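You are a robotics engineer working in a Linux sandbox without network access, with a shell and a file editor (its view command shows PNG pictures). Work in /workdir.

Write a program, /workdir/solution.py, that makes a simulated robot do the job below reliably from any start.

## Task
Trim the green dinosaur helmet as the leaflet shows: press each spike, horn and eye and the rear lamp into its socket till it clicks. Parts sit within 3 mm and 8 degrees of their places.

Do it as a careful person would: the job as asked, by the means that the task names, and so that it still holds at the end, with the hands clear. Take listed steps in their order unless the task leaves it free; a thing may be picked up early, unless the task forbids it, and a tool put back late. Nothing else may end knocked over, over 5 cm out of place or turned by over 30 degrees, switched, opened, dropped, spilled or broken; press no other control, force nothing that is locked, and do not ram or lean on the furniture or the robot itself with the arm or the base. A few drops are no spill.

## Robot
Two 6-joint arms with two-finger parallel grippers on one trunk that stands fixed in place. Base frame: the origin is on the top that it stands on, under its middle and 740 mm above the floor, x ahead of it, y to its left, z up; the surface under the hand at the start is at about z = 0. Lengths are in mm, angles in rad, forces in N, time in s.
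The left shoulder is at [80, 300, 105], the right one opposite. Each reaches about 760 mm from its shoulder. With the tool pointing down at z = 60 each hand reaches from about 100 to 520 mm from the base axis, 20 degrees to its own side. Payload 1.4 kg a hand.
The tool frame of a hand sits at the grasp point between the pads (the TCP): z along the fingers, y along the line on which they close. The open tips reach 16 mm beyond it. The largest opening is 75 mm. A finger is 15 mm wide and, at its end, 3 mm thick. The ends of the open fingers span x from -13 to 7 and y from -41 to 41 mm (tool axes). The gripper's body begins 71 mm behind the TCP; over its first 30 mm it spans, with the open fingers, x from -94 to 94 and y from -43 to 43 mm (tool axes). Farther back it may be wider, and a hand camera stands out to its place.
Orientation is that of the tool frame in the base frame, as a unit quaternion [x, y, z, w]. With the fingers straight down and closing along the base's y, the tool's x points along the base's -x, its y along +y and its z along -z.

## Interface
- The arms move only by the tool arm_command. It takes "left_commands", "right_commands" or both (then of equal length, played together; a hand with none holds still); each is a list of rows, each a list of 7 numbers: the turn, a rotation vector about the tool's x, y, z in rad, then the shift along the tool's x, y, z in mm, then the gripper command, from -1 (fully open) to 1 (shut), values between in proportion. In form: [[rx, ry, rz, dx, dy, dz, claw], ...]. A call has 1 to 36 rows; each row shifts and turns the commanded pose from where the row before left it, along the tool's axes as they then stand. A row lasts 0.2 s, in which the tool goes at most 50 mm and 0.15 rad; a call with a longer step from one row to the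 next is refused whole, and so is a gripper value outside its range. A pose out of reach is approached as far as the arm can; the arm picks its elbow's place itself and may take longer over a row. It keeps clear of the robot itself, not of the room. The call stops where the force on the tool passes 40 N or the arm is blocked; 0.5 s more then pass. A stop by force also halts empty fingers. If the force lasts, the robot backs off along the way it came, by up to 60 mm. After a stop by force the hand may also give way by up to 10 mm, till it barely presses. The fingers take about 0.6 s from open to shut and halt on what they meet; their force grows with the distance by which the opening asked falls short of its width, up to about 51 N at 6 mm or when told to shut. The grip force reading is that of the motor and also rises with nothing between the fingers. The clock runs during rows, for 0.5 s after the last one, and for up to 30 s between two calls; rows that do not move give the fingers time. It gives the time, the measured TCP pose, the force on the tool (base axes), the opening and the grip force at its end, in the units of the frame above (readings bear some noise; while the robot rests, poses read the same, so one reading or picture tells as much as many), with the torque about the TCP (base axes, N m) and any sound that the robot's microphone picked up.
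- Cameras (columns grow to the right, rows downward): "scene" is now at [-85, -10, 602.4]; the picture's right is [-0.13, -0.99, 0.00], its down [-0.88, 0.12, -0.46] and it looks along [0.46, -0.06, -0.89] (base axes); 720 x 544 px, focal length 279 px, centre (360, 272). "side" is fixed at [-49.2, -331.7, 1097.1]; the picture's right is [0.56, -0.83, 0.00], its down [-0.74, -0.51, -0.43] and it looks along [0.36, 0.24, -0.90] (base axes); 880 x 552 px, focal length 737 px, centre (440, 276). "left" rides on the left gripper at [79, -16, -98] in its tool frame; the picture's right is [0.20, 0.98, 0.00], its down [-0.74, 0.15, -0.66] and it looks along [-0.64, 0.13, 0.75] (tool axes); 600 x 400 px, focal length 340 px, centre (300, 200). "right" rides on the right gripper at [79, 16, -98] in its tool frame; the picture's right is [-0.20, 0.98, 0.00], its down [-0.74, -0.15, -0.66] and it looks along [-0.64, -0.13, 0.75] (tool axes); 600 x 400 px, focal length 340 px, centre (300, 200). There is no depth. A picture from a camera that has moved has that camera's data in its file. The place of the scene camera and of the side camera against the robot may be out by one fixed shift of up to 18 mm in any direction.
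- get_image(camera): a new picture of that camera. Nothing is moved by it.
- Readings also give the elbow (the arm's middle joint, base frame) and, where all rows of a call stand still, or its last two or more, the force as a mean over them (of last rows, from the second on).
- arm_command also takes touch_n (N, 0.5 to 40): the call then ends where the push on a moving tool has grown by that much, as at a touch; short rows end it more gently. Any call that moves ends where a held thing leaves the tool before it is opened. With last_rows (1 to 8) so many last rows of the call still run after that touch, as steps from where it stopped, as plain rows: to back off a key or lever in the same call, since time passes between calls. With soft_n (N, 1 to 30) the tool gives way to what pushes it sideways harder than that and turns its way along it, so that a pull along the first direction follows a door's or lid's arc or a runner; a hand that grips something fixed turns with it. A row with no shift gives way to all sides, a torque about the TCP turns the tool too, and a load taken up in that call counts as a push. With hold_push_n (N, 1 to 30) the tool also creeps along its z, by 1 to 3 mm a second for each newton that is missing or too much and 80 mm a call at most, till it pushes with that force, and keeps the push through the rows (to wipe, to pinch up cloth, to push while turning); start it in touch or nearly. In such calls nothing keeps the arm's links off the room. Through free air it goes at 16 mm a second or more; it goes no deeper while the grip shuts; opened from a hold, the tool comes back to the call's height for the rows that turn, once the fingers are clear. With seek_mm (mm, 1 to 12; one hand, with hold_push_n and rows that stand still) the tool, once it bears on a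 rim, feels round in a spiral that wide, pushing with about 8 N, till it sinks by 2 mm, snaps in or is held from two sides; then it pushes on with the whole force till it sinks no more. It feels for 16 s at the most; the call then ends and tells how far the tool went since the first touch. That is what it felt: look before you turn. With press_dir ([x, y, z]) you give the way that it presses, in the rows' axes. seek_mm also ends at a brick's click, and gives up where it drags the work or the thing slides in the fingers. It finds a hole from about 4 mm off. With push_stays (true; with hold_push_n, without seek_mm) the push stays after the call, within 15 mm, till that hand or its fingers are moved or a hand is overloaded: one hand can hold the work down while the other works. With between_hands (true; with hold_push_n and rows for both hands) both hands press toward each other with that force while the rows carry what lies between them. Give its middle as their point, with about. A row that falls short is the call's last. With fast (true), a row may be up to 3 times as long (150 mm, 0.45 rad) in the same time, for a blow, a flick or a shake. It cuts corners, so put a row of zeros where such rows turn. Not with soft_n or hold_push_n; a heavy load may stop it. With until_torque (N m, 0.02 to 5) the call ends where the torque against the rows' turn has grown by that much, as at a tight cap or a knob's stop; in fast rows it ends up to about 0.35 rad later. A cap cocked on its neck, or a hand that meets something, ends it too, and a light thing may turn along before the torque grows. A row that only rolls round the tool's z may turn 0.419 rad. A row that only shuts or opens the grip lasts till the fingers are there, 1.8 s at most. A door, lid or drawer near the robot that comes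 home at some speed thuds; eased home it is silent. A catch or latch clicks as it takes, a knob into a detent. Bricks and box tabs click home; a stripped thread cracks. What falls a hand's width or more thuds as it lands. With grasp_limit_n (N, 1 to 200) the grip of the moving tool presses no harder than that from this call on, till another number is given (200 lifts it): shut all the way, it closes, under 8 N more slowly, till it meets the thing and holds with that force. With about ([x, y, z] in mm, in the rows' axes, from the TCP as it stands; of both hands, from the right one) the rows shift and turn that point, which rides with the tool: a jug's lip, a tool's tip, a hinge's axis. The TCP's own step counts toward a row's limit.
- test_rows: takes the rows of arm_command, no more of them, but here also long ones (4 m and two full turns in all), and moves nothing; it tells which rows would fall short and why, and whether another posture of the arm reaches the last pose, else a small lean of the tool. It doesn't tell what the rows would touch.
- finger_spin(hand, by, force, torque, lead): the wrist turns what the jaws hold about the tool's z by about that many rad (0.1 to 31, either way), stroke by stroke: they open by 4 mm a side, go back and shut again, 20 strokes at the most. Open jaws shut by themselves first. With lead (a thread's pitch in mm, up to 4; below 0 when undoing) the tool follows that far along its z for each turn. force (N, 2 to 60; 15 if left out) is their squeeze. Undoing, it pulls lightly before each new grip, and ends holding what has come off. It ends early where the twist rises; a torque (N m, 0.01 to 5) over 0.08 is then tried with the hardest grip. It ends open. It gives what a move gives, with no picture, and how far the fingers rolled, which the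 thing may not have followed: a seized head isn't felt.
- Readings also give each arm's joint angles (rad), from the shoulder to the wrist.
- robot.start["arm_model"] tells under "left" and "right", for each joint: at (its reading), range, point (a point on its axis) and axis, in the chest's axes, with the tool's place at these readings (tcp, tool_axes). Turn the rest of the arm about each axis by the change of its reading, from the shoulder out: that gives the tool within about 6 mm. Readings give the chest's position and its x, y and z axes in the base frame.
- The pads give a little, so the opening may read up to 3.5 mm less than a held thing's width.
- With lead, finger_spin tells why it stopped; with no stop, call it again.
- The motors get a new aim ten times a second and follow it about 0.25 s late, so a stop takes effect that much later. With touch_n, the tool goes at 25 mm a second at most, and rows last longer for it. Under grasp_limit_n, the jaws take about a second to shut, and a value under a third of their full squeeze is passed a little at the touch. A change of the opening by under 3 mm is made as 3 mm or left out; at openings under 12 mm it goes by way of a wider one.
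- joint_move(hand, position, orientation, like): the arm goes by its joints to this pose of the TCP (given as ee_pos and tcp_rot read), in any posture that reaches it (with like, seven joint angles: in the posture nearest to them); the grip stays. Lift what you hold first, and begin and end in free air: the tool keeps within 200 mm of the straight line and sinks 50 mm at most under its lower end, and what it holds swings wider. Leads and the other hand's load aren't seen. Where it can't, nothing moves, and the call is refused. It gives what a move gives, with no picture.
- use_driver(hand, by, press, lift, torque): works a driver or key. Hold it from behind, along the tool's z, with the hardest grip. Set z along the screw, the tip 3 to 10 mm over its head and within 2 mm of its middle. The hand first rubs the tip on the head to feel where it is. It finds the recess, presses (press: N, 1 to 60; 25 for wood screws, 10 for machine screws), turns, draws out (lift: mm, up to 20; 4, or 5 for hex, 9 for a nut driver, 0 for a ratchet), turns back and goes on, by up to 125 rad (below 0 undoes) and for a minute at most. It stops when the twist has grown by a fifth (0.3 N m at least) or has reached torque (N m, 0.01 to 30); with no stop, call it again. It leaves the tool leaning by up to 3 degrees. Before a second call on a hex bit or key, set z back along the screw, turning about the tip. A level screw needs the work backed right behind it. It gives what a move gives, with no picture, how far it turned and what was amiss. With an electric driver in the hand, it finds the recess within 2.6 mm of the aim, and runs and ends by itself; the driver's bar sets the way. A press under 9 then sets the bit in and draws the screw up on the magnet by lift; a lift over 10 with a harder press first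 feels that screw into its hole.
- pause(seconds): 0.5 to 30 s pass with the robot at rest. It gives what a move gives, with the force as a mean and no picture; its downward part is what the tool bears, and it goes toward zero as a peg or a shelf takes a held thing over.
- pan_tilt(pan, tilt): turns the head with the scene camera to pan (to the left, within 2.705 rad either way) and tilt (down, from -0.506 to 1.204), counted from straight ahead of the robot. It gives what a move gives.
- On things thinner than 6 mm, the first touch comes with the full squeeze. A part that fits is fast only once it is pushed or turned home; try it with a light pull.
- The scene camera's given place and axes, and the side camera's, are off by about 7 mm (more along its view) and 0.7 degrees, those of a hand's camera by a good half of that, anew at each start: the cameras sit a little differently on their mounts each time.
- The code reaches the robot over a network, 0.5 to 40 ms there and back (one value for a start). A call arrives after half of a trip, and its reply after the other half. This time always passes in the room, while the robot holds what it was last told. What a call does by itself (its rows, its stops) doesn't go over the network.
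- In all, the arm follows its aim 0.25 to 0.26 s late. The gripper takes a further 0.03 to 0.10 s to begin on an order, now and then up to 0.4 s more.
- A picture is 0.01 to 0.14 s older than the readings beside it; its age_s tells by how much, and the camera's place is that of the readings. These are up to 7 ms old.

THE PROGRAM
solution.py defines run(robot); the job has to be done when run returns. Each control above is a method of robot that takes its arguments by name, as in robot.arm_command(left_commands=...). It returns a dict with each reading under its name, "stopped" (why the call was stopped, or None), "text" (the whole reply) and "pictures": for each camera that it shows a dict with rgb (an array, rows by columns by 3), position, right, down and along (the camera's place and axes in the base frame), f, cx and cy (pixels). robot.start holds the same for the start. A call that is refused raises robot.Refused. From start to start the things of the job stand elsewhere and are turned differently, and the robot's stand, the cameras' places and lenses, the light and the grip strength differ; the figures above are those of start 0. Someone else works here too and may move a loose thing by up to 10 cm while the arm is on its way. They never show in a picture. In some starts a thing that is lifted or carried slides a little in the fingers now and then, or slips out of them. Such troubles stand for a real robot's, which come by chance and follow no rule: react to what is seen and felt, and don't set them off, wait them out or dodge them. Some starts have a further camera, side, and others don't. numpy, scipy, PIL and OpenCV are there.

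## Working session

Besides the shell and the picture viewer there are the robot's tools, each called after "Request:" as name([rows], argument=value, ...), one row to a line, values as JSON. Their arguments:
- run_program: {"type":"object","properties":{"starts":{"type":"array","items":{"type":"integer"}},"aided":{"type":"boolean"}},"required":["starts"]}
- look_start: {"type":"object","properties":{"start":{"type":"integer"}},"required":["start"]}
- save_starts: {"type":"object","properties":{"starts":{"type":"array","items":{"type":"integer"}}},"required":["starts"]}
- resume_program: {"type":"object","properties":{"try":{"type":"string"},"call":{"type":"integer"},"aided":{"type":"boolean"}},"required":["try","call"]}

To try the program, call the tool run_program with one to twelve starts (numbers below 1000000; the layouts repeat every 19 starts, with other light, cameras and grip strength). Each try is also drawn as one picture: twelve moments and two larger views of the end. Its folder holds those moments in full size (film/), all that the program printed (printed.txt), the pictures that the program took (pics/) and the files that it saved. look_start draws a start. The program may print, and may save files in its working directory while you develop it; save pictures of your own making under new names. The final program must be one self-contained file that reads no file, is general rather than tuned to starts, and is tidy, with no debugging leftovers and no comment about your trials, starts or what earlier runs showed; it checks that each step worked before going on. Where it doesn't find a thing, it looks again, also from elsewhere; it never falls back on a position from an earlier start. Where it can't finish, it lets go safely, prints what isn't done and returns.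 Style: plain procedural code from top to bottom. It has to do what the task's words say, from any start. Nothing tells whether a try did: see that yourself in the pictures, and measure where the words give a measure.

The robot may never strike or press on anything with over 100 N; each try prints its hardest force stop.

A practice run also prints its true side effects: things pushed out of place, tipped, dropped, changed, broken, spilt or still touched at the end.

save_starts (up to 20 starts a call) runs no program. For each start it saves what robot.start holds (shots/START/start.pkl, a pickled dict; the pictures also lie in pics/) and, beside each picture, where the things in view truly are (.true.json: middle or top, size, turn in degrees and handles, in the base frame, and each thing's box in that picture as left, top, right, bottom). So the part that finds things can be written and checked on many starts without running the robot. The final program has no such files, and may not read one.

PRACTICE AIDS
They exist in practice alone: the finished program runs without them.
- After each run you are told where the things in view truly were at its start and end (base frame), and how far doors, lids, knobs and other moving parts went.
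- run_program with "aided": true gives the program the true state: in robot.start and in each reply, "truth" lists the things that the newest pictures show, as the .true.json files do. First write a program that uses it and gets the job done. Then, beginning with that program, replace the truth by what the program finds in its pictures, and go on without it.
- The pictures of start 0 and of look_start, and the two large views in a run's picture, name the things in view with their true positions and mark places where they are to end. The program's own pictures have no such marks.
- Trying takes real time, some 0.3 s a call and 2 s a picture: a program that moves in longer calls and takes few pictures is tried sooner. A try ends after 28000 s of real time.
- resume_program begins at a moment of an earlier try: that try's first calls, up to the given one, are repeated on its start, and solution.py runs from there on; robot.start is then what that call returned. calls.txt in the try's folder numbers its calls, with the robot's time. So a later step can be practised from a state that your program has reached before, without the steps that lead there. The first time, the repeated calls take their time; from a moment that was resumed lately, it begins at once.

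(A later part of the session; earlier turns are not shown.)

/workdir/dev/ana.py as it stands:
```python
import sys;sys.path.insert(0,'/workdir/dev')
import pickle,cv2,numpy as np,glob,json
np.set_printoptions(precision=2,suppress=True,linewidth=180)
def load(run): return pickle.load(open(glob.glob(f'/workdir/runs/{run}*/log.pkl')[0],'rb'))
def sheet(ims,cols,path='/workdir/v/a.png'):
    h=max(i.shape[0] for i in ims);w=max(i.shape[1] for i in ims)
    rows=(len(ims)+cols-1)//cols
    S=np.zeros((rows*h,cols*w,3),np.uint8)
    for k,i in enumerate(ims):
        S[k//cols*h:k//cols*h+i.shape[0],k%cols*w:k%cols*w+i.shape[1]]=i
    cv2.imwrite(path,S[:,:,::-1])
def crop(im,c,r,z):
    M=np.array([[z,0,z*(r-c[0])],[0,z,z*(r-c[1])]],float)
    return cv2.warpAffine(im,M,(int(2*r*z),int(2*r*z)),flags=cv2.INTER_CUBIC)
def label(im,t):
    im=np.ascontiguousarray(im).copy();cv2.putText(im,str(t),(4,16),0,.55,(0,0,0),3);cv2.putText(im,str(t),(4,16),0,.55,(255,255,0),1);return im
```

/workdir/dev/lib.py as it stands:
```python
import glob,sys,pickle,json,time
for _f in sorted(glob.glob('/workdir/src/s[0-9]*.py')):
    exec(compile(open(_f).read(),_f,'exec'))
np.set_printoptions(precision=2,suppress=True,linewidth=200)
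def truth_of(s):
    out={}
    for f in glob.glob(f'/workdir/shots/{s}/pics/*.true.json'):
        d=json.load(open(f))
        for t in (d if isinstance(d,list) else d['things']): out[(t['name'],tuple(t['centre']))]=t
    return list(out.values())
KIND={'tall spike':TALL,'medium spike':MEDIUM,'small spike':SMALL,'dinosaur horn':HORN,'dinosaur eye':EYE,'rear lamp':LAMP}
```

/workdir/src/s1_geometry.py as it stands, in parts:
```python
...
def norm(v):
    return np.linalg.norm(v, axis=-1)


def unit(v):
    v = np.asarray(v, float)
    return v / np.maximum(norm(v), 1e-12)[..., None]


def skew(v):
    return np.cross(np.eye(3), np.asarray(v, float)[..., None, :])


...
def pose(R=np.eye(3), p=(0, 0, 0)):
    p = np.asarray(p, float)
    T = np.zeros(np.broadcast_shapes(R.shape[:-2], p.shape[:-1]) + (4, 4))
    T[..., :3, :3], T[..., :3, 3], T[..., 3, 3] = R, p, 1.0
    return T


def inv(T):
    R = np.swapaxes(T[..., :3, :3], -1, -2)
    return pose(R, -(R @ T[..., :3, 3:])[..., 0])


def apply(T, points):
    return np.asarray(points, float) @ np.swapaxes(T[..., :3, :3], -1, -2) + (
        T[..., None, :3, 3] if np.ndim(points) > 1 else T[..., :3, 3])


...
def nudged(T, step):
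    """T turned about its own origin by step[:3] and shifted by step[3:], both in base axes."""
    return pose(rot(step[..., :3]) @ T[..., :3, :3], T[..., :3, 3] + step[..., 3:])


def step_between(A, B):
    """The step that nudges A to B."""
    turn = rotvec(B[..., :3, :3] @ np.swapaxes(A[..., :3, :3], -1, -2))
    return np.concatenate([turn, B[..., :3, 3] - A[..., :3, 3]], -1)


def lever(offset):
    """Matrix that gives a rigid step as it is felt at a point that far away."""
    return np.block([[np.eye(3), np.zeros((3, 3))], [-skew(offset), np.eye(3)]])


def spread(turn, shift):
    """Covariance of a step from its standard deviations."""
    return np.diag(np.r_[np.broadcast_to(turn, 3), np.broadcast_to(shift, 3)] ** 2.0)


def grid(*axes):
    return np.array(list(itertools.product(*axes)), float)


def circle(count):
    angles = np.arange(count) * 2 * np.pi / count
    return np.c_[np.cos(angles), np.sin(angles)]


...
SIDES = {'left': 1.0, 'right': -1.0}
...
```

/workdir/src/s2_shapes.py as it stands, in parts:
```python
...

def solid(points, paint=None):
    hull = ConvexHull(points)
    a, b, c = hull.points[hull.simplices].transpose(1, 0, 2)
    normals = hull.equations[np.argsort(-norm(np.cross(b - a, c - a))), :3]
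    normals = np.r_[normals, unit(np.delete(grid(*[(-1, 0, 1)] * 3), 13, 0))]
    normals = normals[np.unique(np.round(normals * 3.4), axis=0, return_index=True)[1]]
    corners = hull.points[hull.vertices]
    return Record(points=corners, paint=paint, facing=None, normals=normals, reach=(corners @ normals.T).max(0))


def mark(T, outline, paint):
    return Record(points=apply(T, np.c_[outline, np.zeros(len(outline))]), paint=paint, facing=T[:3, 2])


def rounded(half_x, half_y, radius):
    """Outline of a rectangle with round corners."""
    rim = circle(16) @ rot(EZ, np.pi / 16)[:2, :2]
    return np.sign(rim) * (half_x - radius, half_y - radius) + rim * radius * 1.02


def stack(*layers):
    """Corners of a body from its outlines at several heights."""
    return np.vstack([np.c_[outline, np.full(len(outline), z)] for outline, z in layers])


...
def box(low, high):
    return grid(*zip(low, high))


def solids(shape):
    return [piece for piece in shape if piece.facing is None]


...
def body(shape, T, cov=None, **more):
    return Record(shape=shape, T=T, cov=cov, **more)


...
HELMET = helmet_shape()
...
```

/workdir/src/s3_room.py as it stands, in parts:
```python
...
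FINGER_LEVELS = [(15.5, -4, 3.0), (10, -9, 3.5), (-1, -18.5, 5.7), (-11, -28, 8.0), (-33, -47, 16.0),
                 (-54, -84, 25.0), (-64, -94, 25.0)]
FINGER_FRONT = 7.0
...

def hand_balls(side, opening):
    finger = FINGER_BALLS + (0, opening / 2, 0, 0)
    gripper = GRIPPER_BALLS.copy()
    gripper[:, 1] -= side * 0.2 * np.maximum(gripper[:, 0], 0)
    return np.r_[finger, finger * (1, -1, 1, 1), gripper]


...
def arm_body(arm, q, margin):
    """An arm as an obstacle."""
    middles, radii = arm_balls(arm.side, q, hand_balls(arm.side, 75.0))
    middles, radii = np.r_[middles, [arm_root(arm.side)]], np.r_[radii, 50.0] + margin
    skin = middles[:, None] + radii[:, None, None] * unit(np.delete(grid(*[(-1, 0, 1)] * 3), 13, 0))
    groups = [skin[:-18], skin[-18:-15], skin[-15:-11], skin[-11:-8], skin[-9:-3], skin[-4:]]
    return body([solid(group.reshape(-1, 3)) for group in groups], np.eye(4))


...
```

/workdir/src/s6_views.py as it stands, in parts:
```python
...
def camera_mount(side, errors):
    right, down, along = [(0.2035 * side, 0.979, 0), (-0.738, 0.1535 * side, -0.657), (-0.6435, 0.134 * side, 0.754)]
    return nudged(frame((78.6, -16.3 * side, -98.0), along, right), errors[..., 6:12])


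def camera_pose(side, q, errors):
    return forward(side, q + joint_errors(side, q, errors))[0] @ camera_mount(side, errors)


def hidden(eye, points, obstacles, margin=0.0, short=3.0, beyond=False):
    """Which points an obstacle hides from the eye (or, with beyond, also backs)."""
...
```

```bash
cd /workdir/dev; cat > f1.py <<'EOF'
from lib import *
from ana import sheet,label,crop
for s in (3,8):
    L=pickle.load(open(f'../runs/009_start{s}/log.pkl','rb'));F=L[-1]['F']
    sg=np.array([1,-1,1,-1,1,1])
    for t,a,q,f,m,tm in F: print(f'{str(t):6s}','moved',np.degrees(q-F[0][2])*sg,'lag',np.degrees(a-q)*sg,f,m)
L=pickle.load(open(f'../runs/009_start8/log.pkl','rb'))
ims=[label(cv2.resize(e['pic']['rgb'],(375,250),interpolation=cv2.INTER_AREA),e['tag']+e['cam'][0]) for e in L if 'pic' in e]
sheet(ims,5)
EOF
python f1.py
```

```text
arrive moved [ 0. -0.  0. -0.  0.  0.] lag [ 0.42  0.76  0.61  0.53  0.35 -0.19] [-0.1, 0.6, 1.1] [0.0, 0.01, -0.01]
pause  moved [ 0.   -0.    0.   -0.   -0.11  0.  ] lag [ 0.42  0.76  0.61  0.53  0.46 -0.19] [0.3, 0.1, 1.4] [-0.02, 0.01, -0.01]
0.3    moved [0.52 0.69 0.69 0.57 0.29 0.11] lag [ 0.2   0.37  0.22  0.25  0.36 -0.  ] [0.9, 0.4, 0.3] [-0.03, 0.01, -0.01]
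0.3    moved [0.52 0.63 0.69 0.57 0.29 0.11] lag [0.5  0.73 0.52 0.55 0.66 0.3 ] [0.5, 0.0, 0.0] [0.01, 0.05, 0.01]
0.3    moved [0.69 0.92 0.92 0.97 0.4  0.23] lag [0.63 0.74 0.6  0.45 0.85 0.48] [0.1, -0.5, -0.4] [0.01, 0.01, 0.0]
0.3    moved [1.2  1.09 1.2  1.32 1.2  0.63] lag [0.41 0.87 0.61 0.41 0.34 0.38] [0.5, 0.5, 1.0] [0.01, 0.02, -0.02]
0.3    moved [1.49 1.43 1.49 1.6  1.32 0.74] lag [0.43 0.83 0.62 0.42 0.53 0.57] [1.3, 0.5, 0.9] [0.05, 0.04, -0.02]
0.3    moved [1.78 1.83 1.78 1.78 1.6  1.2 ] lag [0.44 0.73 0.64 0.55 0.54 0.41] [0.1, 0.7, 1.2] [-0.02, -0.01, 0.05]
-0.3   moved [1.78 1.83 1.78 1.78 1.6  1.2 ] lag [0.14 0.43 0.34 0.25 0.24 0.11] [1.4, 0.3, 0.7] [-0.03, 0.01, 0.02]
-0.3   moved [1.49 1.83 1.89 1.89 1.38 1.03] lag [ 0.13  0.13 -0.08 -0.16  0.17 -0.02] [-0.2, 0.2, -0.7] [0.03, 0.02, -0.03]
-0.3   moved [1.38 1.83 1.89 1.89 1.38 1.03] lag [-0.06 -0.17 -0.38 -0.46 -0.13 -0.32] [0.8, 0.1, -0.7] [-0.01, 0.02, -0.04]
-0.3   moved [1.32 1.72 1.89 1.89 1.2  0.52] lag [-0.3  -0.36 -0.68 -0.76 -0.26 -0.11] [-1.6, 0.5, -2.1] [-0.01, -0.03, -0.05]
-0.3   moved [0.97 1.6  1.89 1.78 0.97 0.4 ] lag [-0.26 -0.55 -0.98 -0.95 -0.33 -0.29] [0.0, 1.0, -1.2] [0.0, 0.0, -0.02]
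-0.3   moved [ 0.57  0.92  1.09  1.2   0.57 -0.17] lag [-0.15 -0.16 -0.48 -0.68 -0.23 -0.02] [0.8, 1.2, -0.3] [0.0, 0.0, -0.03]
-0.3   moved [ 0.4   0.92  1.09  1.09  0.4  -0.17] lag [-0.28 -0.46 -0.78 -0.86 -0.35 -0.32] [0.2, 0.0, -1.4] [0.02, -0.02, 0.01]
-0.3   moved [ 0.    0.29  0.69  0.57  0.   -0.8 ] lag [-0.18 -0.13 -0.68 -0.65 -0.25  0.01] [-0.2, -0.2, -1.0] [0.01, -0.02, -0.03]
-0.3   moved [-0.23  0.11  0.4   0.29 -0.23 -0.8 ] lag [-0.25 -0.26 -0.69 -0.66 -0.32 -0.29] [-0.8, -0.3, -1.4] [0.0, -0.05, -0.01]
-0.3   moved [-0.29  0.11  0.4   0.29 -0.29 -0.86] lag [-0.5  -0.56 -0.99 -0.96 -0.57 -0.53] [-0.6, 0.1, -1.4] [-0.04, -0.02, 0.0]
1.5    moved [ 0.11  0.23  0.4   0.57  0.11 -0.4 ] lag [0.6  0.83 0.51 0.25 0.53 0.51] [0.8, -0.6, -0.3] [-0.04, -0.01, 0.03]
1.5    moved [1.72 1.89 1.78 1.89 1.6  1.15] lag [0.5  0.67 0.64 0.44 0.54 0.46] [1.2, 0.2, 0.6] [0.0, 0.06, -0.04]
0.1    moved [1.89 1.89 1.89 2.01 1.6  1.32] lag [0.43 0.77 0.62 0.42 0.64 0.39] [0.7, 0.0, 0.7] [0.04, -0.01, 0.0]
0.1    moved [1.89 1.89 1.89 2.01 1.6  1.32] lag [0.53 0.87 0.72 0.52 0.74 0.49] [0.6, 0.4, 1.2] [0.02, 0.06, -0.03]
0.1    moved [1.89 1.89 1.89 2.01 1.6  1.32] lag [0.63 0.97 0.82 0.62 0.84 0.59] [1.2, -0.8, 0.5] [-0.02, 0.08, 0.01]
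-1.5   moved [1.2  1.72 1.78 1.49 0.92 0.4 ] lag [-0.19 -0.36 -0.56 -0.36  0.03  0.01] [-0.7, -2.0, -1.2] [0.04, -0.02, 0.0]
-1.5   moved [-0.29  0.29  0.69  0.69 -0.29 -0.97] lag [-0.2  -0.43 -0.98 -1.06 -0.27 -0.12] [0.4, 0.6, 0.0] [0.0, -0.01, 0.0]
-0.1   moved [-0.63 -0.    0.4   0.4  -0.52 -1.09] lag [ 0.05 -0.24 -0.79 -0.87 -0.14 -0.1 ] [-0.6, -0.5, 0.1] [0.0, -0.02, 0.0]
-0.1   moved [-0.63 -0.    0.29  0.4  -0.52 -1.09] lag [-0.05 -0.34 -0.77 -0.97 -0.24 -0.2 ] [0.1, 0.3, -0.6] [-0.01, 0.01, -0.01]
-0.1   moved [-0.69 -0.    0.29  0.4  -0.63 -1.2 ] lag [-0.09 -0.44 -0.87 -1.07 -0.22 -0.19] [-0.1, -0.1, -0.6] [0.01, -0.03, 0.01]
pause  moved [-0.69 -0.    0.29  0.4  -0.63 -1.2 ] lag [-0.09 -0.44 -0.87 -1.07 -0.22 -0.19] [0.0, -0.3, -0.4] [0.0, -0.01, -0.01]
arrive moved [ 0. -0.  0. -0.  0.  0.] lag [ 0.58  0.75  0.75  0.46  0.52 -0.47] [0.2, -0.6, 0.7] [-0.01, 0.03, -0.03]
pause  moved [ 0. -0.  0. -0.  0.  0.] lag [ 0.58  0.75  0.75  0.46  0.52 -0.47] [0.2, 0.5, 0.4] [0.01, 0.03, -0.02]
0.3    moved [0.52 0.4  0.4  0.4  0.52 0.  ] lag [ 0.36  0.65  0.65  0.36  0.3  -0.17] [0.2, 0.2, 0.6] [-0.02, 0.0, -0.03]
0.3    moved [0.74 0.52 0.63 0.69 0.57 0.  ] lag [0.43 0.83 0.72 0.37 0.55 0.13] [0.3, 0.4, 1.5] [-0.01, 0.03, 0.02]
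0.3    moved [1.15 1.09 1.2  1.09 0.97 0.17] lag [0.33 0.56 0.45 0.27 0.44 0.26] [0.1, 0.9, 0.5] [0.0, 0.01, 0.02]
0.3    moved [1.32 1.6  1.72 1.6  1.2  0.17] lag [0.46 0.34 0.23 0.05 0.51 0.56] [0.5, 0.2, 0.7] [0.02, 0.04, 0.01]
0.3    moved [1.83 1.72 1.83 1.66 1.6  0.69] lag [0.24 0.53 0.42 0.3  0.41 0.35] [1.4, 0.4, 1.2] [-0.01, 0.02, 0.03]
0.3    moved [1.95 1.72 1.83 1.66 1.66 0.8 ] lag [0.43 0.83 0.72 0.6  0.66 0.53] [-0.2, -1.0, 0.6] [-0.01, -0.02, 0.01]
-0.3   moved [1.83 1.78 1.95 1.89 1.66 0.69] lag [0.24 0.47 0.3  0.07 0.36 0.35] [0.9, 0.7, 1.3] [0.02, -0.01, 0.0]
-0.3   moved [1.6  1.78 1.95 1.89 1.66 0.57] lag [ 0.17  0.17  0.   -0.23  0.06  0.16] [0.4, 0.8, -1.2] [-0.02, -0.01, -0.01]
-0.3   moved [1.55 1.78 1.95 1.66 1.66 0.57] lag [-0.07 -0.13 -0.3  -0.3  -0.24 -0.14] [-0.8, 0.6, -0.9] [0.01, -0.02, -0.01]
-0.3   moved [1.43 1.78 1.95 1.66 1.6  0.11] lag [-0.25 -0.43 -0.6  -0.6  -0.49  0.02] [-0.6, -0.8, -1.4] [0.01, 0.02, -0.02]
-0.3   moved [1.15 1.32 1.72 1.38 1.26 0.  ] lag [-0.27 -0.27 -0.67 -0.62 -0.44 -0.17] [-0.3, -0.9, -2.0] [0.0, -0.03, -0.04]
-0.3   moved [ 0.63  0.97  1.55  1.2   0.69 -0.69] lag [-0.05 -0.22 -0.8  -0.75 -0.17  0.22] [0.0, -1.3, -2.1] [0.02, 0.05, 0.0]
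-0.3   moved [ 0.23  0.8   1.32  0.97  0.17 -0.8 ] lag [ 0.05 -0.35 -0.87 -0.82  0.05  0.04] [-1.0, 0.1, 0.0] [-0.01, 0.01, -0.04]
-0.3   moved [ 0.23  0.4   0.74  0.17  0.29 -0.8 ] lag [-0.25 -0.25 -0.59 -0.31 -0.37 -0.26] [-0.1, -1.1, -1.8] [0.02, -0.01, 0.02]
-0.3   moved [-0.17 -0.    0.4   0.06 -0.23 -1.03] lag [-0.15 -0.15 -0.55 -0.5  -0.15 -0.33] [-0.5, -0.1, -0.8] [-0.02, -0.03, -0.02]
-0.3   moved [-0.17 -0.    0.4  -0.   -0.23 -1.43] lag [-0.45 -0.45 -0.85 -0.74 -0.45 -0.23] [-0.1, 0.6, -1.3] [0.04, 0.05, -0.02]
1.5    moved [ 0.52  0.4   0.52  0.46  0.4  -0.8 ] lag [0.36 0.65 0.54 0.3  0.42 0.64] [0.9, 1.4, 0.3] [-0.05, 0.02, 0.02]
1.5    moved [1.95 2.18 2.23 2.06 1.6  0.8 ] lag [0.43 0.37 0.32 0.19 0.71 0.53] [0.0, 0.3, 0.1] [-0.02, 0.01, 0.05]
0.1    moved [1.95 2.18 2.23 2.06 1.6  0.8 ] lag [0.53 0.47 0.42 0.29 0.81 0.63] [0.2, 0.5, 0.0] [0.0, 0.0, -0.01]
0.1    moved [1.95 2.18 2.23 2.18 1.6  0.8 ] lag [0.63 0.57 0.52 0.28 0.91 0.73] [0.4, 0.0, 0.9] [-0.03, 0.03, 0.01]
0.1    moved [2.41 2.29 2.41 2.35 2.06 1.38] lag [0.27 0.56 0.45 0.21 0.56 0.26] [-0.7, 0.9, 0.4] [0.04, 0.01, -0.01]
-1.5   moved [2.01 1.6  1.95 1.26 1.78 0.8 ] lag [-0.83 -0.26 -0.6  -0.2  -0.66 -0.67] [-0.6, -0.8, -0.7] [0.0, -0.05, -0.03]
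-1.5   moved [ 0.11  0.11  0.52  0.29  0.   -0.92] lag [-0.44 -0.27 -0.66 -0.73 -0.38 -0.45] [-1.3, -0.3, -1.5] [-0.01, -0.01, -0.01]
-0.1   moved [ 0.   -0.17  0.23 -0.   -0.11 -1.03] lag [-0.42 -0.08 -0.48 -0.54 -0.37 -0.43] [-0.1, -0.5, -0.6] [0.0, -0.01, -0.04]
-0.1   moved [ 0.   -0.17  0.23 -0.   -0.11 -1.03] lag [-0.52 -0.18 -0.58 -0.64 -0.47 -0.53] [-0.2, 0.0, -0.5] [0.0, -0.01, -0.06]
-0.1   moved [-0.06 -0.17  0.23 -0.   -0.11 -1.03] lag [-0.56 -0.28 -0.68 -0.74 -0.57 -0.63] [-0.5, -0.6, -0.7] [0.01, 0.0, -0.01]
pause  moved [-0.06 -0.17  0.23 -0.11 -0.11 -1.03] lag [-0.56 -0.28 -0.68 -0.63 -0.57 -0.63] [-0.8, -1.0, -1.2] [0.03, -0.02, -0.02]
```

View /workdir/v/a.png

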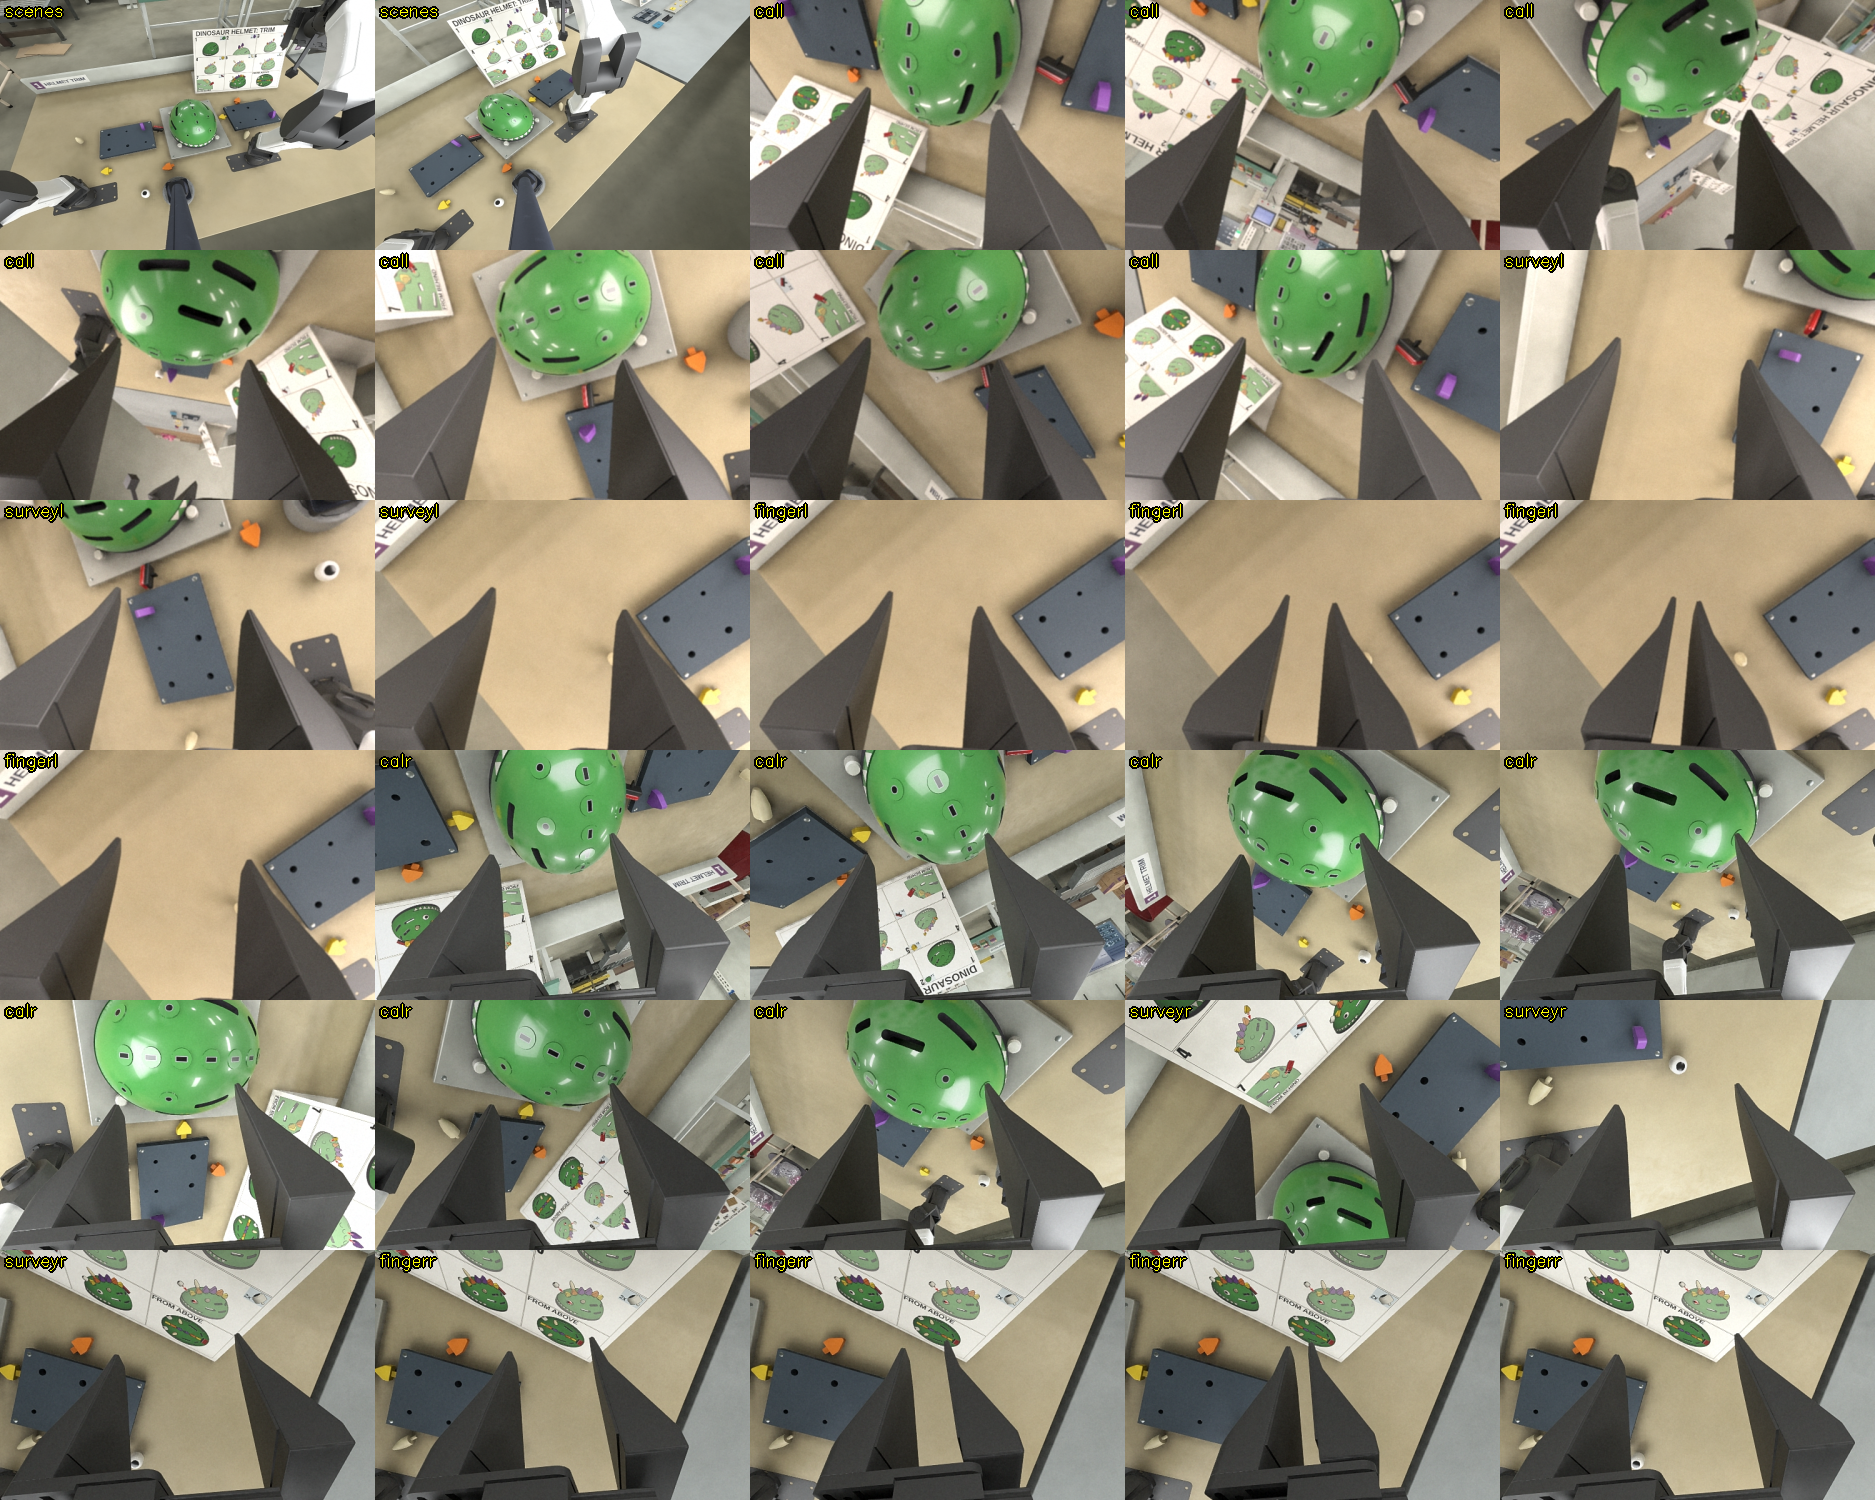

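```bash
cd /workdir/src; python - <<'EOF'
def sub(f,a,b):
    s=open(f).read(); assert a in s,(f,a); open(f,'w').write(s.replace(a,b))
s=open('s2_shapes.py').read()
a=s.index('def solid(');b=s.index('def rounded(')
s=s[:a]+'''def solid(points, paint=None):
    hull = ConvexHull(points)
    a, b, c = hull.points[hull.simplices].transpose(1, 0, 2)
    normals = hull.equations[np.argsort(-norm(np.cross(b - a, c - a))), :3]
    normals = np.r_[normals, AROUND]
    normals = normals[np.unique(np.round(normals * 3.4), axis=0, return_index=True)[1]]
    face, corner = np.nonzero(hull.neighbors > np.arange(len(a))[:, None])
    ends = hull.simplices[face[:, None], (corner[:, None] + (1, 2)) % 3]
    points = hull.points[hull.vertices]
    return Record(points=points, paint=paint, facing=None, normals=normals, reach=(points @ normals.T).max(0),
                  edges=hull.points[ends], faces=hull.equations[np.c_[face, hull.neighbors[face, corner]]])


def mark(T, outline, paint):
    points = apply(T, np.c_[outline, np.zeros(len(outline))])
    return Record(points=points, paint=paint, facing=T[:3, 2], edges=np.stack([points, np.roll(points, 1, 0)], 1))


'''+s[b:]
s=s.replace('''def solid(points, paint=None):''','''AROUND = unit(np.delete(grid(*[(-1, 0, 1)] * 3), 13, 0))


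def solid(points, paint=None):''')
open('s2_shapes.py','w').write(s)
sub('s3_room.py',"unit(np.delete(grid(*[(-1, 0, 1)] * 3), 13, 0))","AROUND")
sub('s3_room.py','''def hand_balls(''','''def hand_shape(opening):
    """The fingers and the palm as the hand's own camera sees them."""
    levels = [grid((back, FINGER_FRONT), (opening / 2, opening / 2 + thick), (z,)) for z, back, thick in FINGER_LEVELS]
    pieces = [solid(np.vstack(levels[first:last]) * (1, side, 1), paint)
              for first, last, paint in ((0, 4, 'black'), (3, 5, None), (4, 7, None)) for side in (1, -1)]
    return pieces + [solid(box((-94, -60, -90), (6, 60, -64)))]


def hand_balls(''')
EOF
cat > s7_match.py <<'EOF'


# ---------------------------------------------------------------- matching outlines to a picture
# Each paint has a mix of red, green and blue in which it is brighter than what surrounds it, and the step in
# that mix that makes a fair edge. Cream is so near to the table's colour that a step either way counts.

PAINTS = {'purple': ((0.3, -1.2, 0.8), 12), 'orange': ((1.0, -0.4, -0.9), 14), 'yellow': ((0.4, 0.6, -1.5), 14),
          'red': ((1.0, -1.2, -0.1), 12), 'white': ((-0.3, 0.0, 1.0), 7), 'black': ((-0.5, -0.4, -0.1), 12),
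          'cream': ((0.4, 0.4, 0.2), 4), 'green': ((-0.9, 1.0, -0.1), 7), 'socket': ((0.5, -1.0, 0.5), 8),
          'vent': ((0.5, -1.0, 0.5), 8), 'blue': ((-1.0, 0.0, 0.8), 7), 'hole': ((0.0, -0.4, -0.6), 7),
          'paper': ((0.2, 0.2, 0.6), 10)}


def new_view(picture, C, cov, blockers):
    return Record(rgb=picture['rgb'].astype(np.float32), f=picture['f'], C=C, cov=cov, blockers=blockers, layers={},
                  centre=np.array([picture['cx'], picture['cy']]) - 0.5)


def project(view, points):
    local = apply(inv(view.C), points)
    return local[..., :2] / np.maximum(local[..., 2:], 1.0) * view.f + view.centre


def in_picture(view, pixels, border=3):
    return ((pixels > border) & (pixels < np.array(view.rgb.shape[1::-1]) - 1 - border)).all(-1)


def on_level(view, pixels, z):
    """Where the rays through the pixels come down to that height."""
    rays = np.insert((np.asarray(pixels) - view.centre) / view.f, 2, 1.0, axis=-1) @ view.C[:3, :3].T
    return view.C[:3, 3] + rays * (z - view.C[2, 3]) / np.minimum(rays[..., 2:], -1e-3)


def sample(image, pixels):
    flat = pixels.reshape(-1, pixels.shape[-2], 2).astype(np.float32)
    values = cv2.remap(image, flat, None, cv2.INTER_LINEAR, borderMode=cv2.BORDER_REPLICATE)
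    return values.reshape(pixels.shape[:-1] + image.shape[2:])


def edge_steps(view, paints, pixels, normals, reach):
    """How much the paint's mix drops across each pixel, in units of a fair edge."""
    steps = np.zeros(pixels.shape[:-1], np.float32)
    for paint in set(paints):
        mix, fair = PAINTS[paint]
        if (paint, reach) not in view.layers:
            view.layers[paint, reach] = cv2.GaussianBlur(view.rgb @ np.float32(mix) / fair, (0, 0), 0.2 + 0.5 * reach)
        layer, which = view.layers[paint, reach], paints == paint
        at, across = pixels[..., which, :], reach * normals[which]
        step = sample(layer, at - across) - sample(layer, at + across)
        steps[..., which] = abs(step) if paint == 'cream' else step
    return steps


def outline(view, thing, T, spacing):
    """Points of a thing's visible outline, their outward directions in the picture and their paints."""
    eye = apply(inv(T), view.C[:3, 3])
    points, planes, paints = [np.zeros((0, 3))], [np.zeros((0, 3))], []
    for piece in thing.shape:
        if piece.paint is None or piece.facing is not None and unit(eye - piece.points[0]) @ piece.facing < 0.35:
            continue
        edges = piece.edges
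        if piece.facing is None:
            edges = edges[(piece.faces @ np.append(eye, 1)).prod(1) < 0]
        a, b = edges[:, 0] - eye, edges[:, 1] - eye
        along = np.r_[0, np.cumsum(norm(unit(a) - unit(b))) * view.f]
        count = int(along[-1] / spacing) + 4 if len(edges) else 0
        edge, share = np.divmod(np.interp((np.arange(count) + 0.5) / max(count, 1) * along[-1], along, range(len(along))), 1)
        a, b = a[edge.astype(int)], b[edge.astype(int)]
        found, plane = eye + a + share[:, None] * (b - a), np.cross(a, b)
        plane *= np.sign(plane @ (eye - piece.points.mean(0)))[:, None]
        keep = np.ones(count, bool)
        for other in solids(thing.shape) if piece.facing is None else []:
            if other is not piece:
                keep &= ~hidden(eye, found, [body([other], np.eye(4))], 0.3, 0.5, beyond=other.paint == piece.paint)
        points.append(found[keep])
        planes.append(plane[keep])
        paints += [piece.paint] * keep.sum()
    points, paints = apply(T, np.vstack(points)), np.array(paints)
    normals = unit((np.vstack(planes) @ T[:3, :3].T @ view.C[:3, :3])[:, :2])
    keep = in_picture(view, project(view, points))
    for other, margin in view.blockers:
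        if other is not thing:
            keep[keep] = ~hidden(view.C[:3, 3], points[keep], [other], margin, 0.5 if margin > 0 else 4.0)
    return points[keep], normals[keep], paints[keep]


def pixel_slopes(view, T, points):
    """How the points' pixels move with a step of the thing's pose."""
    local = apply(inv(view.C), points)
    lens = np.concatenate([np.broadcast_to(np.eye(2), (len(points), 2, 2)), -local[:, :2, None] / local[:, 2:, None]], 2)
    moves = np.concatenate([-skew(points - T[:3, 3]), np.broadcast_to(np.eye(3), (len(points), 3, 3))], 2)
    return view.f / local[:, 2:, None] * lens @ view.C[:3, :3].T @ moves


def support(steps):
    return steps / (1 + abs(steps))


def coarse_fit(view, thing, T, cov, random, samples):
    """Search the poses that the covariance allows, from coarse to fine; gives the best and its score."""
    points, normals, paints = outline(view, thing, T, 5.0)
    if len(points) < 8:
        return T, -1.0
    few = random.permutation(len(points))[:160]
    points, normals, paints = points[few], normals[few], paints[few]
    pixels, slopes = project(view, points), pixel_slopes(view, T, points) @ np.linalg.cholesky(cov)
    middle, shape = np.zeros(6), np.eye(6)
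    for _ in range(6):
        blur = np.sqrt(((np.einsum('ni,nij->nj', normals, slopes) @ shape) ** 2).sum(1).mean())
        tries = middle + np.r_[[np.zeros(6)], random.normal(0, 1.2, (samples, 6))] @ shape.T
        moved = pixels + (tries @ slopes.reshape(-1, 6).T).reshape(len(tries), -1, 2)
        steps = edge_steps(view, paints, moved, normals, 2 if blur < 6 else 4 if blur < 14 else 8)
        scores = (support(steps / 2) * in_picture(view, moved, 0)).mean(1) - 0.004 * (tries ** 2).sum(1)
        best = tries[np.argsort(-scores)[:max(samples // 25, 10)]]
        middle, shape = best[:3].mean(0), np.linalg.cholesky(np.cov(best.T) + 0.15 * shape @ shape.T)
        if blur < 2.0:
            break
    return nudged(T, np.linalg.cholesky(cov) @ best[0]), scores.max()


def fine_fit(view, thing, T, expected, cov):
    """Pull the outline onto the nearest edges; gives the pose, what the edges tell of it and how well they fit."""
    told, score = np.zeros((6, 6)), 0.0
    for turn, reach in enumerate((4.0, 3.0, 2.5, 2.0, 1.5, 1.5)):
        if turn % 2 == 0:
            points, normals, paints = outline(view, thing, T, 3.0)
            local = apply(inv(T), points)
        if len(points) < 12:
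            return Record(T=expected, told=np.zeros((6, 6)), score=0.0, count=0)
        points = apply(T, local)
        offsets = np.arange(-reach - 1, reach + 1.1, 0.5)
        pixels = project(view, points) + offsets[:, None, None] * normals
        beside = normals[:, ::-1] * (1.2, -1.2)
        steps = edge_steps(view, paints, pixels + np.array([-1, 0, 1])[:, None, None, None] * beside, normals, 1).mean(0)
        before, here, after = steps[:-2], steps[1:-1], steps[2:]
        liking = support(here) * ((here >= before) & (here > after)) * np.exp(-0.5 * (offsets[1:-1, None] / reach) ** 2)
        at = liking.argmax(0), np.arange(len(points))
        bend = np.minimum(before[at] - 2 * here[at] + after[at], -1e-6)
        misses = offsets[1:-1][at[0]] + 0.25 * np.clip((before[at] - after[at]) / bend, -2, 2)
        strength = np.where(liking[at] > 0, support(here[at]), 0)
        weights = strength ** 2 / (1 + (misses / (0.4 * reach)) ** 2) * min(1.0, 150 / len(points)) / 0.5 ** 2
        slopes = np.einsum('ni,nij->nj', normals, pixel_slopes(view, T, points))
        told, prior = slopes.T @ (slopes * weights[:, None]), np.linalg.inv(cov)
        T = nudged(T, np.linalg.solve(told + prior, slopes.T @ (weights * misses) + prior @ step_between(T, expected)))
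        score = (strength * np.exp(-0.5 * misses ** 2)).mean()
    return Record(T=T, told=told, score=score, count=len(points))


def joint_spread(view, T, cov):
    arm = lever(T[:3, 3] - view.C[:3, 3])
    return cov + arm @ view.cov @ arm.T


def fit(view, thing, random, samples=300):
    """Where the picture shows a thing, taking the camera's pose as right."""
    cov = joint_spread(view, thing.T, thing.cov)
    rough = coarse_fit(view, thing, thing.T, cov, random, samples)[0]
    return fine_fit(view, thing, rough, thing.T, cov)


def adopt(view, thing, found, camera=True):
    """Share what a fit found between the thing's pose and the camera's, by how unsure each was."""
    arm, cov = lever(thing.T[:3, 3] - view.C[:3, 3]), joint_spread(view, thing.T, thing.cov)
    gain = np.linalg.solve(np.eye(6) + found.told @ cov, found.told)
    thing.T = nudged(thing.T, thing.cov @ np.linalg.solve(cov, step_between(thing.T, found.T)))
    thing.cov = thing.cov - thing.cov @ gain @ thing.cov
    if camera:
        view.C = thing.T @ inv(found.T) @ view.C
        view.cov = view.cov - view.cov @ arm.T @ gain @ arm @ view.cov
EOF
cd ../dev; cat > vis.py <<'EOF'
from lib import *
from ana import sheet,label,crop
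def draw(view,things,z=1,c=None,r=None,im=None):
    im=np.clip(view.rgb,0,255).astype(np.uint8) if im is None else im
    if c is not None: im=crop(im,c,r,z);o=np.array(c)-r
    else: im=cv2.resize(im,None,fx=z,fy=z,interpolation=cv2.INTER_CUBIC if z>=1 else cv2.INTER_AREA);o=np.array([-.5,-.5])+.5/z
    for th,T in things:
        P,N,pa=outline(view,th,T,3.0 if z>=1 else 5)
        for u in project(view,P): cv2.circle(im,tuple(((u-o)*z*16).astype(int)),14,(255,0,255) if th.shape[0].paint not in('purple','red') else (0,255,0),-1,cv2.LINE_AA,4)
    return im
def raw_view(e,errors=None,cov=None):
    p=e['pic'];side=SIDES[e['cam']];q=e['q'][e['cam']];errors=np.zeros(18) if errors is None else errors
    C=camera_pose(side,q,errors);hand=body(hand_shape(e['opening'][e['cam']]),C@inv(camera_mount(side,errors)))
    v=new_view(p,C,spread(.05,12) if cov is None else cov,[(hand,3.0)]);v.hand=hand
    return v
EOF
cat > m1.py <<'EOF'
from vis import *
rng=np.random.default_rng(0);ims=[]
for s in (3,8,16):
    L=pickle.load(open(f'../runs/009_start{s}/log.pkl','rb'))
    H=pose(p=(*[t for t in truth_of(s) if 'helmet' in t['name']][0]['centre'][:2],0))
    for e in L:
        if e['tag']!='cal':continue
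        out=[]
        for rep in range(4):
            v=raw_view(e);h=body(HELMET,nudged(H,rng.normal(0,1,6)*[0,0,.03,10,10,0]*(rep>0)),spread([.002,.002,.04],[12,12,1]));t=time.time()
            f=fit(v,h,rng,1000);out.append((f,time.time()-t))
        b=max(out,key=lambda o:o[0].score)[0]
        print(s,e['cam'],[round(float(f.score),2) for f,t in out],b.count,[round(float(norm(step_between(f.T,b.T)*[100,100,100,1,1,1])),1) for f,t in out],step_between(H,b.T)*[57,57,57,1,1,1],'%.2fs'%out[0][1])
        if s==8 and len(ims)<9: ims.append(draw(v,[(h,b.T)]))
sheet(ims,3)
EOF
OMP_NUM_THREADS=1 python m1.py
```

```text
3 left [0.61, 0.61, 0.61, 0.61] 335 [0.2, 0.0, 0.0, 0.2] [ -1.85  -2.23  -1.55   6.12 -10.84   9.96] 0.15s
3 left [0.58, 0.58, 0.58, 0.58] 253 [0.0, 0.0, 0.0, 0.0] [ -1.06  -0.93  -1.81   0.02 -10.14  10.98] 0.13s
3 left [0.36, 0.52, 0.51, 0.35] 361 [5.2, 0.0, 0.9, 19.2] [ -0.87  -1.15  -1.15  -5.97 -13.9   14.52] 0.14s
3 left [0.63, 0.63, 0.62, 0.63] 398 [0.0, 0.0, 0.0, 0.0] [ -1.78  -1.94  -1.69   5.12 -13.97  11.99] 0.14s
3 left [0.67, 0.67, 0.67, 0.67] 376 [0.0, 0.0, 0.0, 0.0] [-1.61 -1.74 -1.75  3.77 -6.34  8.95] 0.15s
3 left [0.62, 0.62, 0.62, 0.62] 382 [0.1, 0.0, 0.1, 0.0] [ -0.87  -0.59  -1.55  -9.44 -14.36   7.56] 0.15s
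3 left [0.6, 0.6, 0.6, 0.6] 397 [0.0, 0.1, 0.1, 0.0] [-2.32 -2.59 -1.09  9.19 -8.61  7.39] 0.15s
3 right [0.57, 0.57, 0.57, 0.57] 390 [0.4, 0.5, 0.0, 0.0] [  3.59  -1.8    1.95 -11.92  35.55  12.27] 0.14s
3 right [0.56, 0.56, 0.56, 0.56] 266 [0.0, 0.0, 0.0, 0.0] [ 1.59 -4.43  2.46 14.45 26.33 23.17] 0.13s
3 right [0.55, 0.55, 0.55, 0.55] 361 [0.0, 0.1, 0.1, 0.1] [-1.   -5.67  2.19 12.38  4.83 17.97] 0.15s
3 right [0.58, 0.58, 0.58, 0.58] 385 [0.1, 0.1, 0.2, 0.0] [-1.02 -5.73  2.72 10.6   6.32 18.04] 0.14s
3 right [0.62, 0.62, 0.62, 0.62] 340 [0.0, 0.0, 0.0, 0.0] [-1.78 -5.68  2.33 21.71 -6.4  15.85] 0.14s
3 right [0.61, 0.61, 0.61, 0.61] 296 [0.0, 0.0, 0.0, 0.0] [ 1.3  -4.43  2.96 17.33 22.26 19.58] 0.15s
3 right [0.59, 0.59, 0.59, 0.59] 426 [0.3, 0.4, 0.3, 0.0] [ 1.48 -4.02  2.26  3.89 22.37 19.78] 0.15s
8 left [0.61, 0.61, 0.61, 0.61] 335 [0.1, 0.0, 0.0, 0.0] [ -0.84   1.63   0.47 -10.86   7.58  16.26] 0.15s
8 left [0.55, 0.56, 0.55, 0.55] 272 [0.1, 0.0, 0.1, 0.1] [ -0.57   1.32   0.35 -10.     5.66  12.5 ] 0.13s
8 left [0.43, 0.49, 0.48, 0.49] 321 [4.9, 0.3, 1.2, 0.0] [-0.64  1.55  0.17 -5.95 14.03  9.6 ] 0.15s
8 left [0.62, 0.62, 0.62, 0.62] 414 [0.0, 0.0, 0.0, 0.0] [-0.59  1.85  0.06 -3.85 14.94 13.59] 0.15s
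8 left [0.62, 0.62, 0.62, 0.62] 415 [0.0, 0.0, 0.0, 0.0] [-0.51  1.74  0.19 -4.84  3.9  21.08] 0.11s
8 left [0.56, 0.56, 0.56, 0.56] 317 [0.1, 0.0, 0.2, 0.2] [-0.63  1.27  0.12 -7.76  3.62 17.34] 0.13s
8 left [0.57, 0.58, 0.57, 0.57] 399 [0.2, 0.0, 0.5, 0.2] [-1.18  1.42  0.65 -5.7   7.73 18.84] 0.11s
8 right [0.62, 0.62, 0.62, 0.62] 347 [0.0, 0.0, 0.0, 0.1] [ 1.54 -2.66 -1.09  7.43  1.02 11.91] 0.11s
8 right [0.58, 0.58, 0.58, 0.58] 254 [0.0, 0.1, 0.0, 0.0] [ 3.53 -1.91 -1.2  -2.55 15.65 15.62] 0.10s
8 right [0.58, 0.58, 0.58, 0.58] 420 [0.8, 1.4, 0.0, 0.2] [ 4.82 -1.48 -1.15  5.94 24.95 22.5 ] 0.16s
8 right [0.59, 0.59, 0.59, 0.59] 389 [0.1, 0.3, 0.2, 0.0] [ 2.37 -2.53 -1.39 18.16 10.31 18.58] 0.21s
8 right [0.68, 0.68, 0.68, 0.68] 380 [0.0, 0.0, 0.0, 0.0] [ 1.67 -2.32 -1.    1.28 12.64 15.8 ] 0.15s
8 right [0.58, 0.58, 0.59, 0.59] 311 [0.2, 0.4, 0.2, 0.0] [ 3.05 -1.83 -1.07 -4.58 18.68 15.01] 0.16s
8 right [0.58, 0.58, 0.58, 0.58] 408 [0.0, 0.6, 0.4, 0.4] [ 3.09 -2.31 -1.25 14.97 15.83 20.19] 0.15s
16 left [0.62, 0.61, 0.61, 0.62] 354 [0.1, 0.2, 0.2, 0.0] [ 1.4  -1.13 -1.64  1.61 12.63  2.95] 0.15s
16 left [0.61, 0.61, 0.61, 0.61] 279 [0.0, 0.0, 0.0, 0.0] [ 2.14 -1.49 -1.87  4.67 10.41 11.03] 0.11s
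16 left [0.39, 0.39, 0.39, 0.49] 280 [18.3, 18.4, 18.7, 0.0] [ 2.3  -2.01  0.23 12.01 15.64  9.57] 0.10s
16 left [0.63, 0.63, 0.63, 0.63] 337 [0.1, 0.3, 0.2, 0.0] [ 2.31 -0.81 -1.72 10.09 19.94  0.47] 0.10s
16 left [0.67, 0.67, 0.67, 0.67] 428 [0.0, 0.0, 0.0, 0.0] [ 1.54 -0.8  -1.98  1.75  8.03  7.33] 0.11s
16 left [0.62, 0.61, 0.62, 0.61] 342 [0.0, 0.1, 0.0, 0.1] [ 2.78 -2.3  -1.44  9.28  6.44 22.51] 0.11s
16 left [0.6, 0.6, 0.6, 0.6] 406 [0.0, 0.2, 0.2, 0.2] [ 0.74 -1.13 -1.06  2.68 10.86  2.01] 0.10s
16 right [0.63, 0.63, 0.63, 0.63] 323 [0.0, 0.0, 0.0, 0.2] [ 2.11 -0.2  -2.26 -3.85  1.93 13.24] 0.13s
16 right [0.55, 0.57, 0.55, 0.57] 268 [1.0, 0.2, 0.8, 0.0] [ 1.84  0.02 -2.1  -6.26  0.99 14.02] 0.10s
16 right [0.56, 0.57, 0.56, 0.56] 353 [0.2, 0.0, 0.1, 0.1] [ 1.76  0.21 -2.67 -0.95 -8.67 11.49] 0.12s
16 right [0.53, 0.53, 0.53, 0.53] 404 [0.0, 0.2, 0.2, 0.3] [  1.68   1.47  -2.28  -1.09 -10.16  13.82] 0.12s
16 right [0.68, 0.68, 0.68, 0.68] 367 [0.0, 0.0, 0.0, 0.0] [ 0.8   0.64 -1.93  0.73 -0.56 17.29] 0.12s
16 right [0.59, 0.59, 0.59, 0.59] 373 [0.0, 0.1, 0.1, 0.0] [  2.71   0.54  -1.25 -13.26   8.43   8.07] 0.11s
16 right [0.61, 0.61, 0.61, 0.61] 412 [0.1, 0.0, 0.0, 0.0] [ 2.04  0.91 -2.27 -2.73 -7.69 14.84] 0.12s
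```

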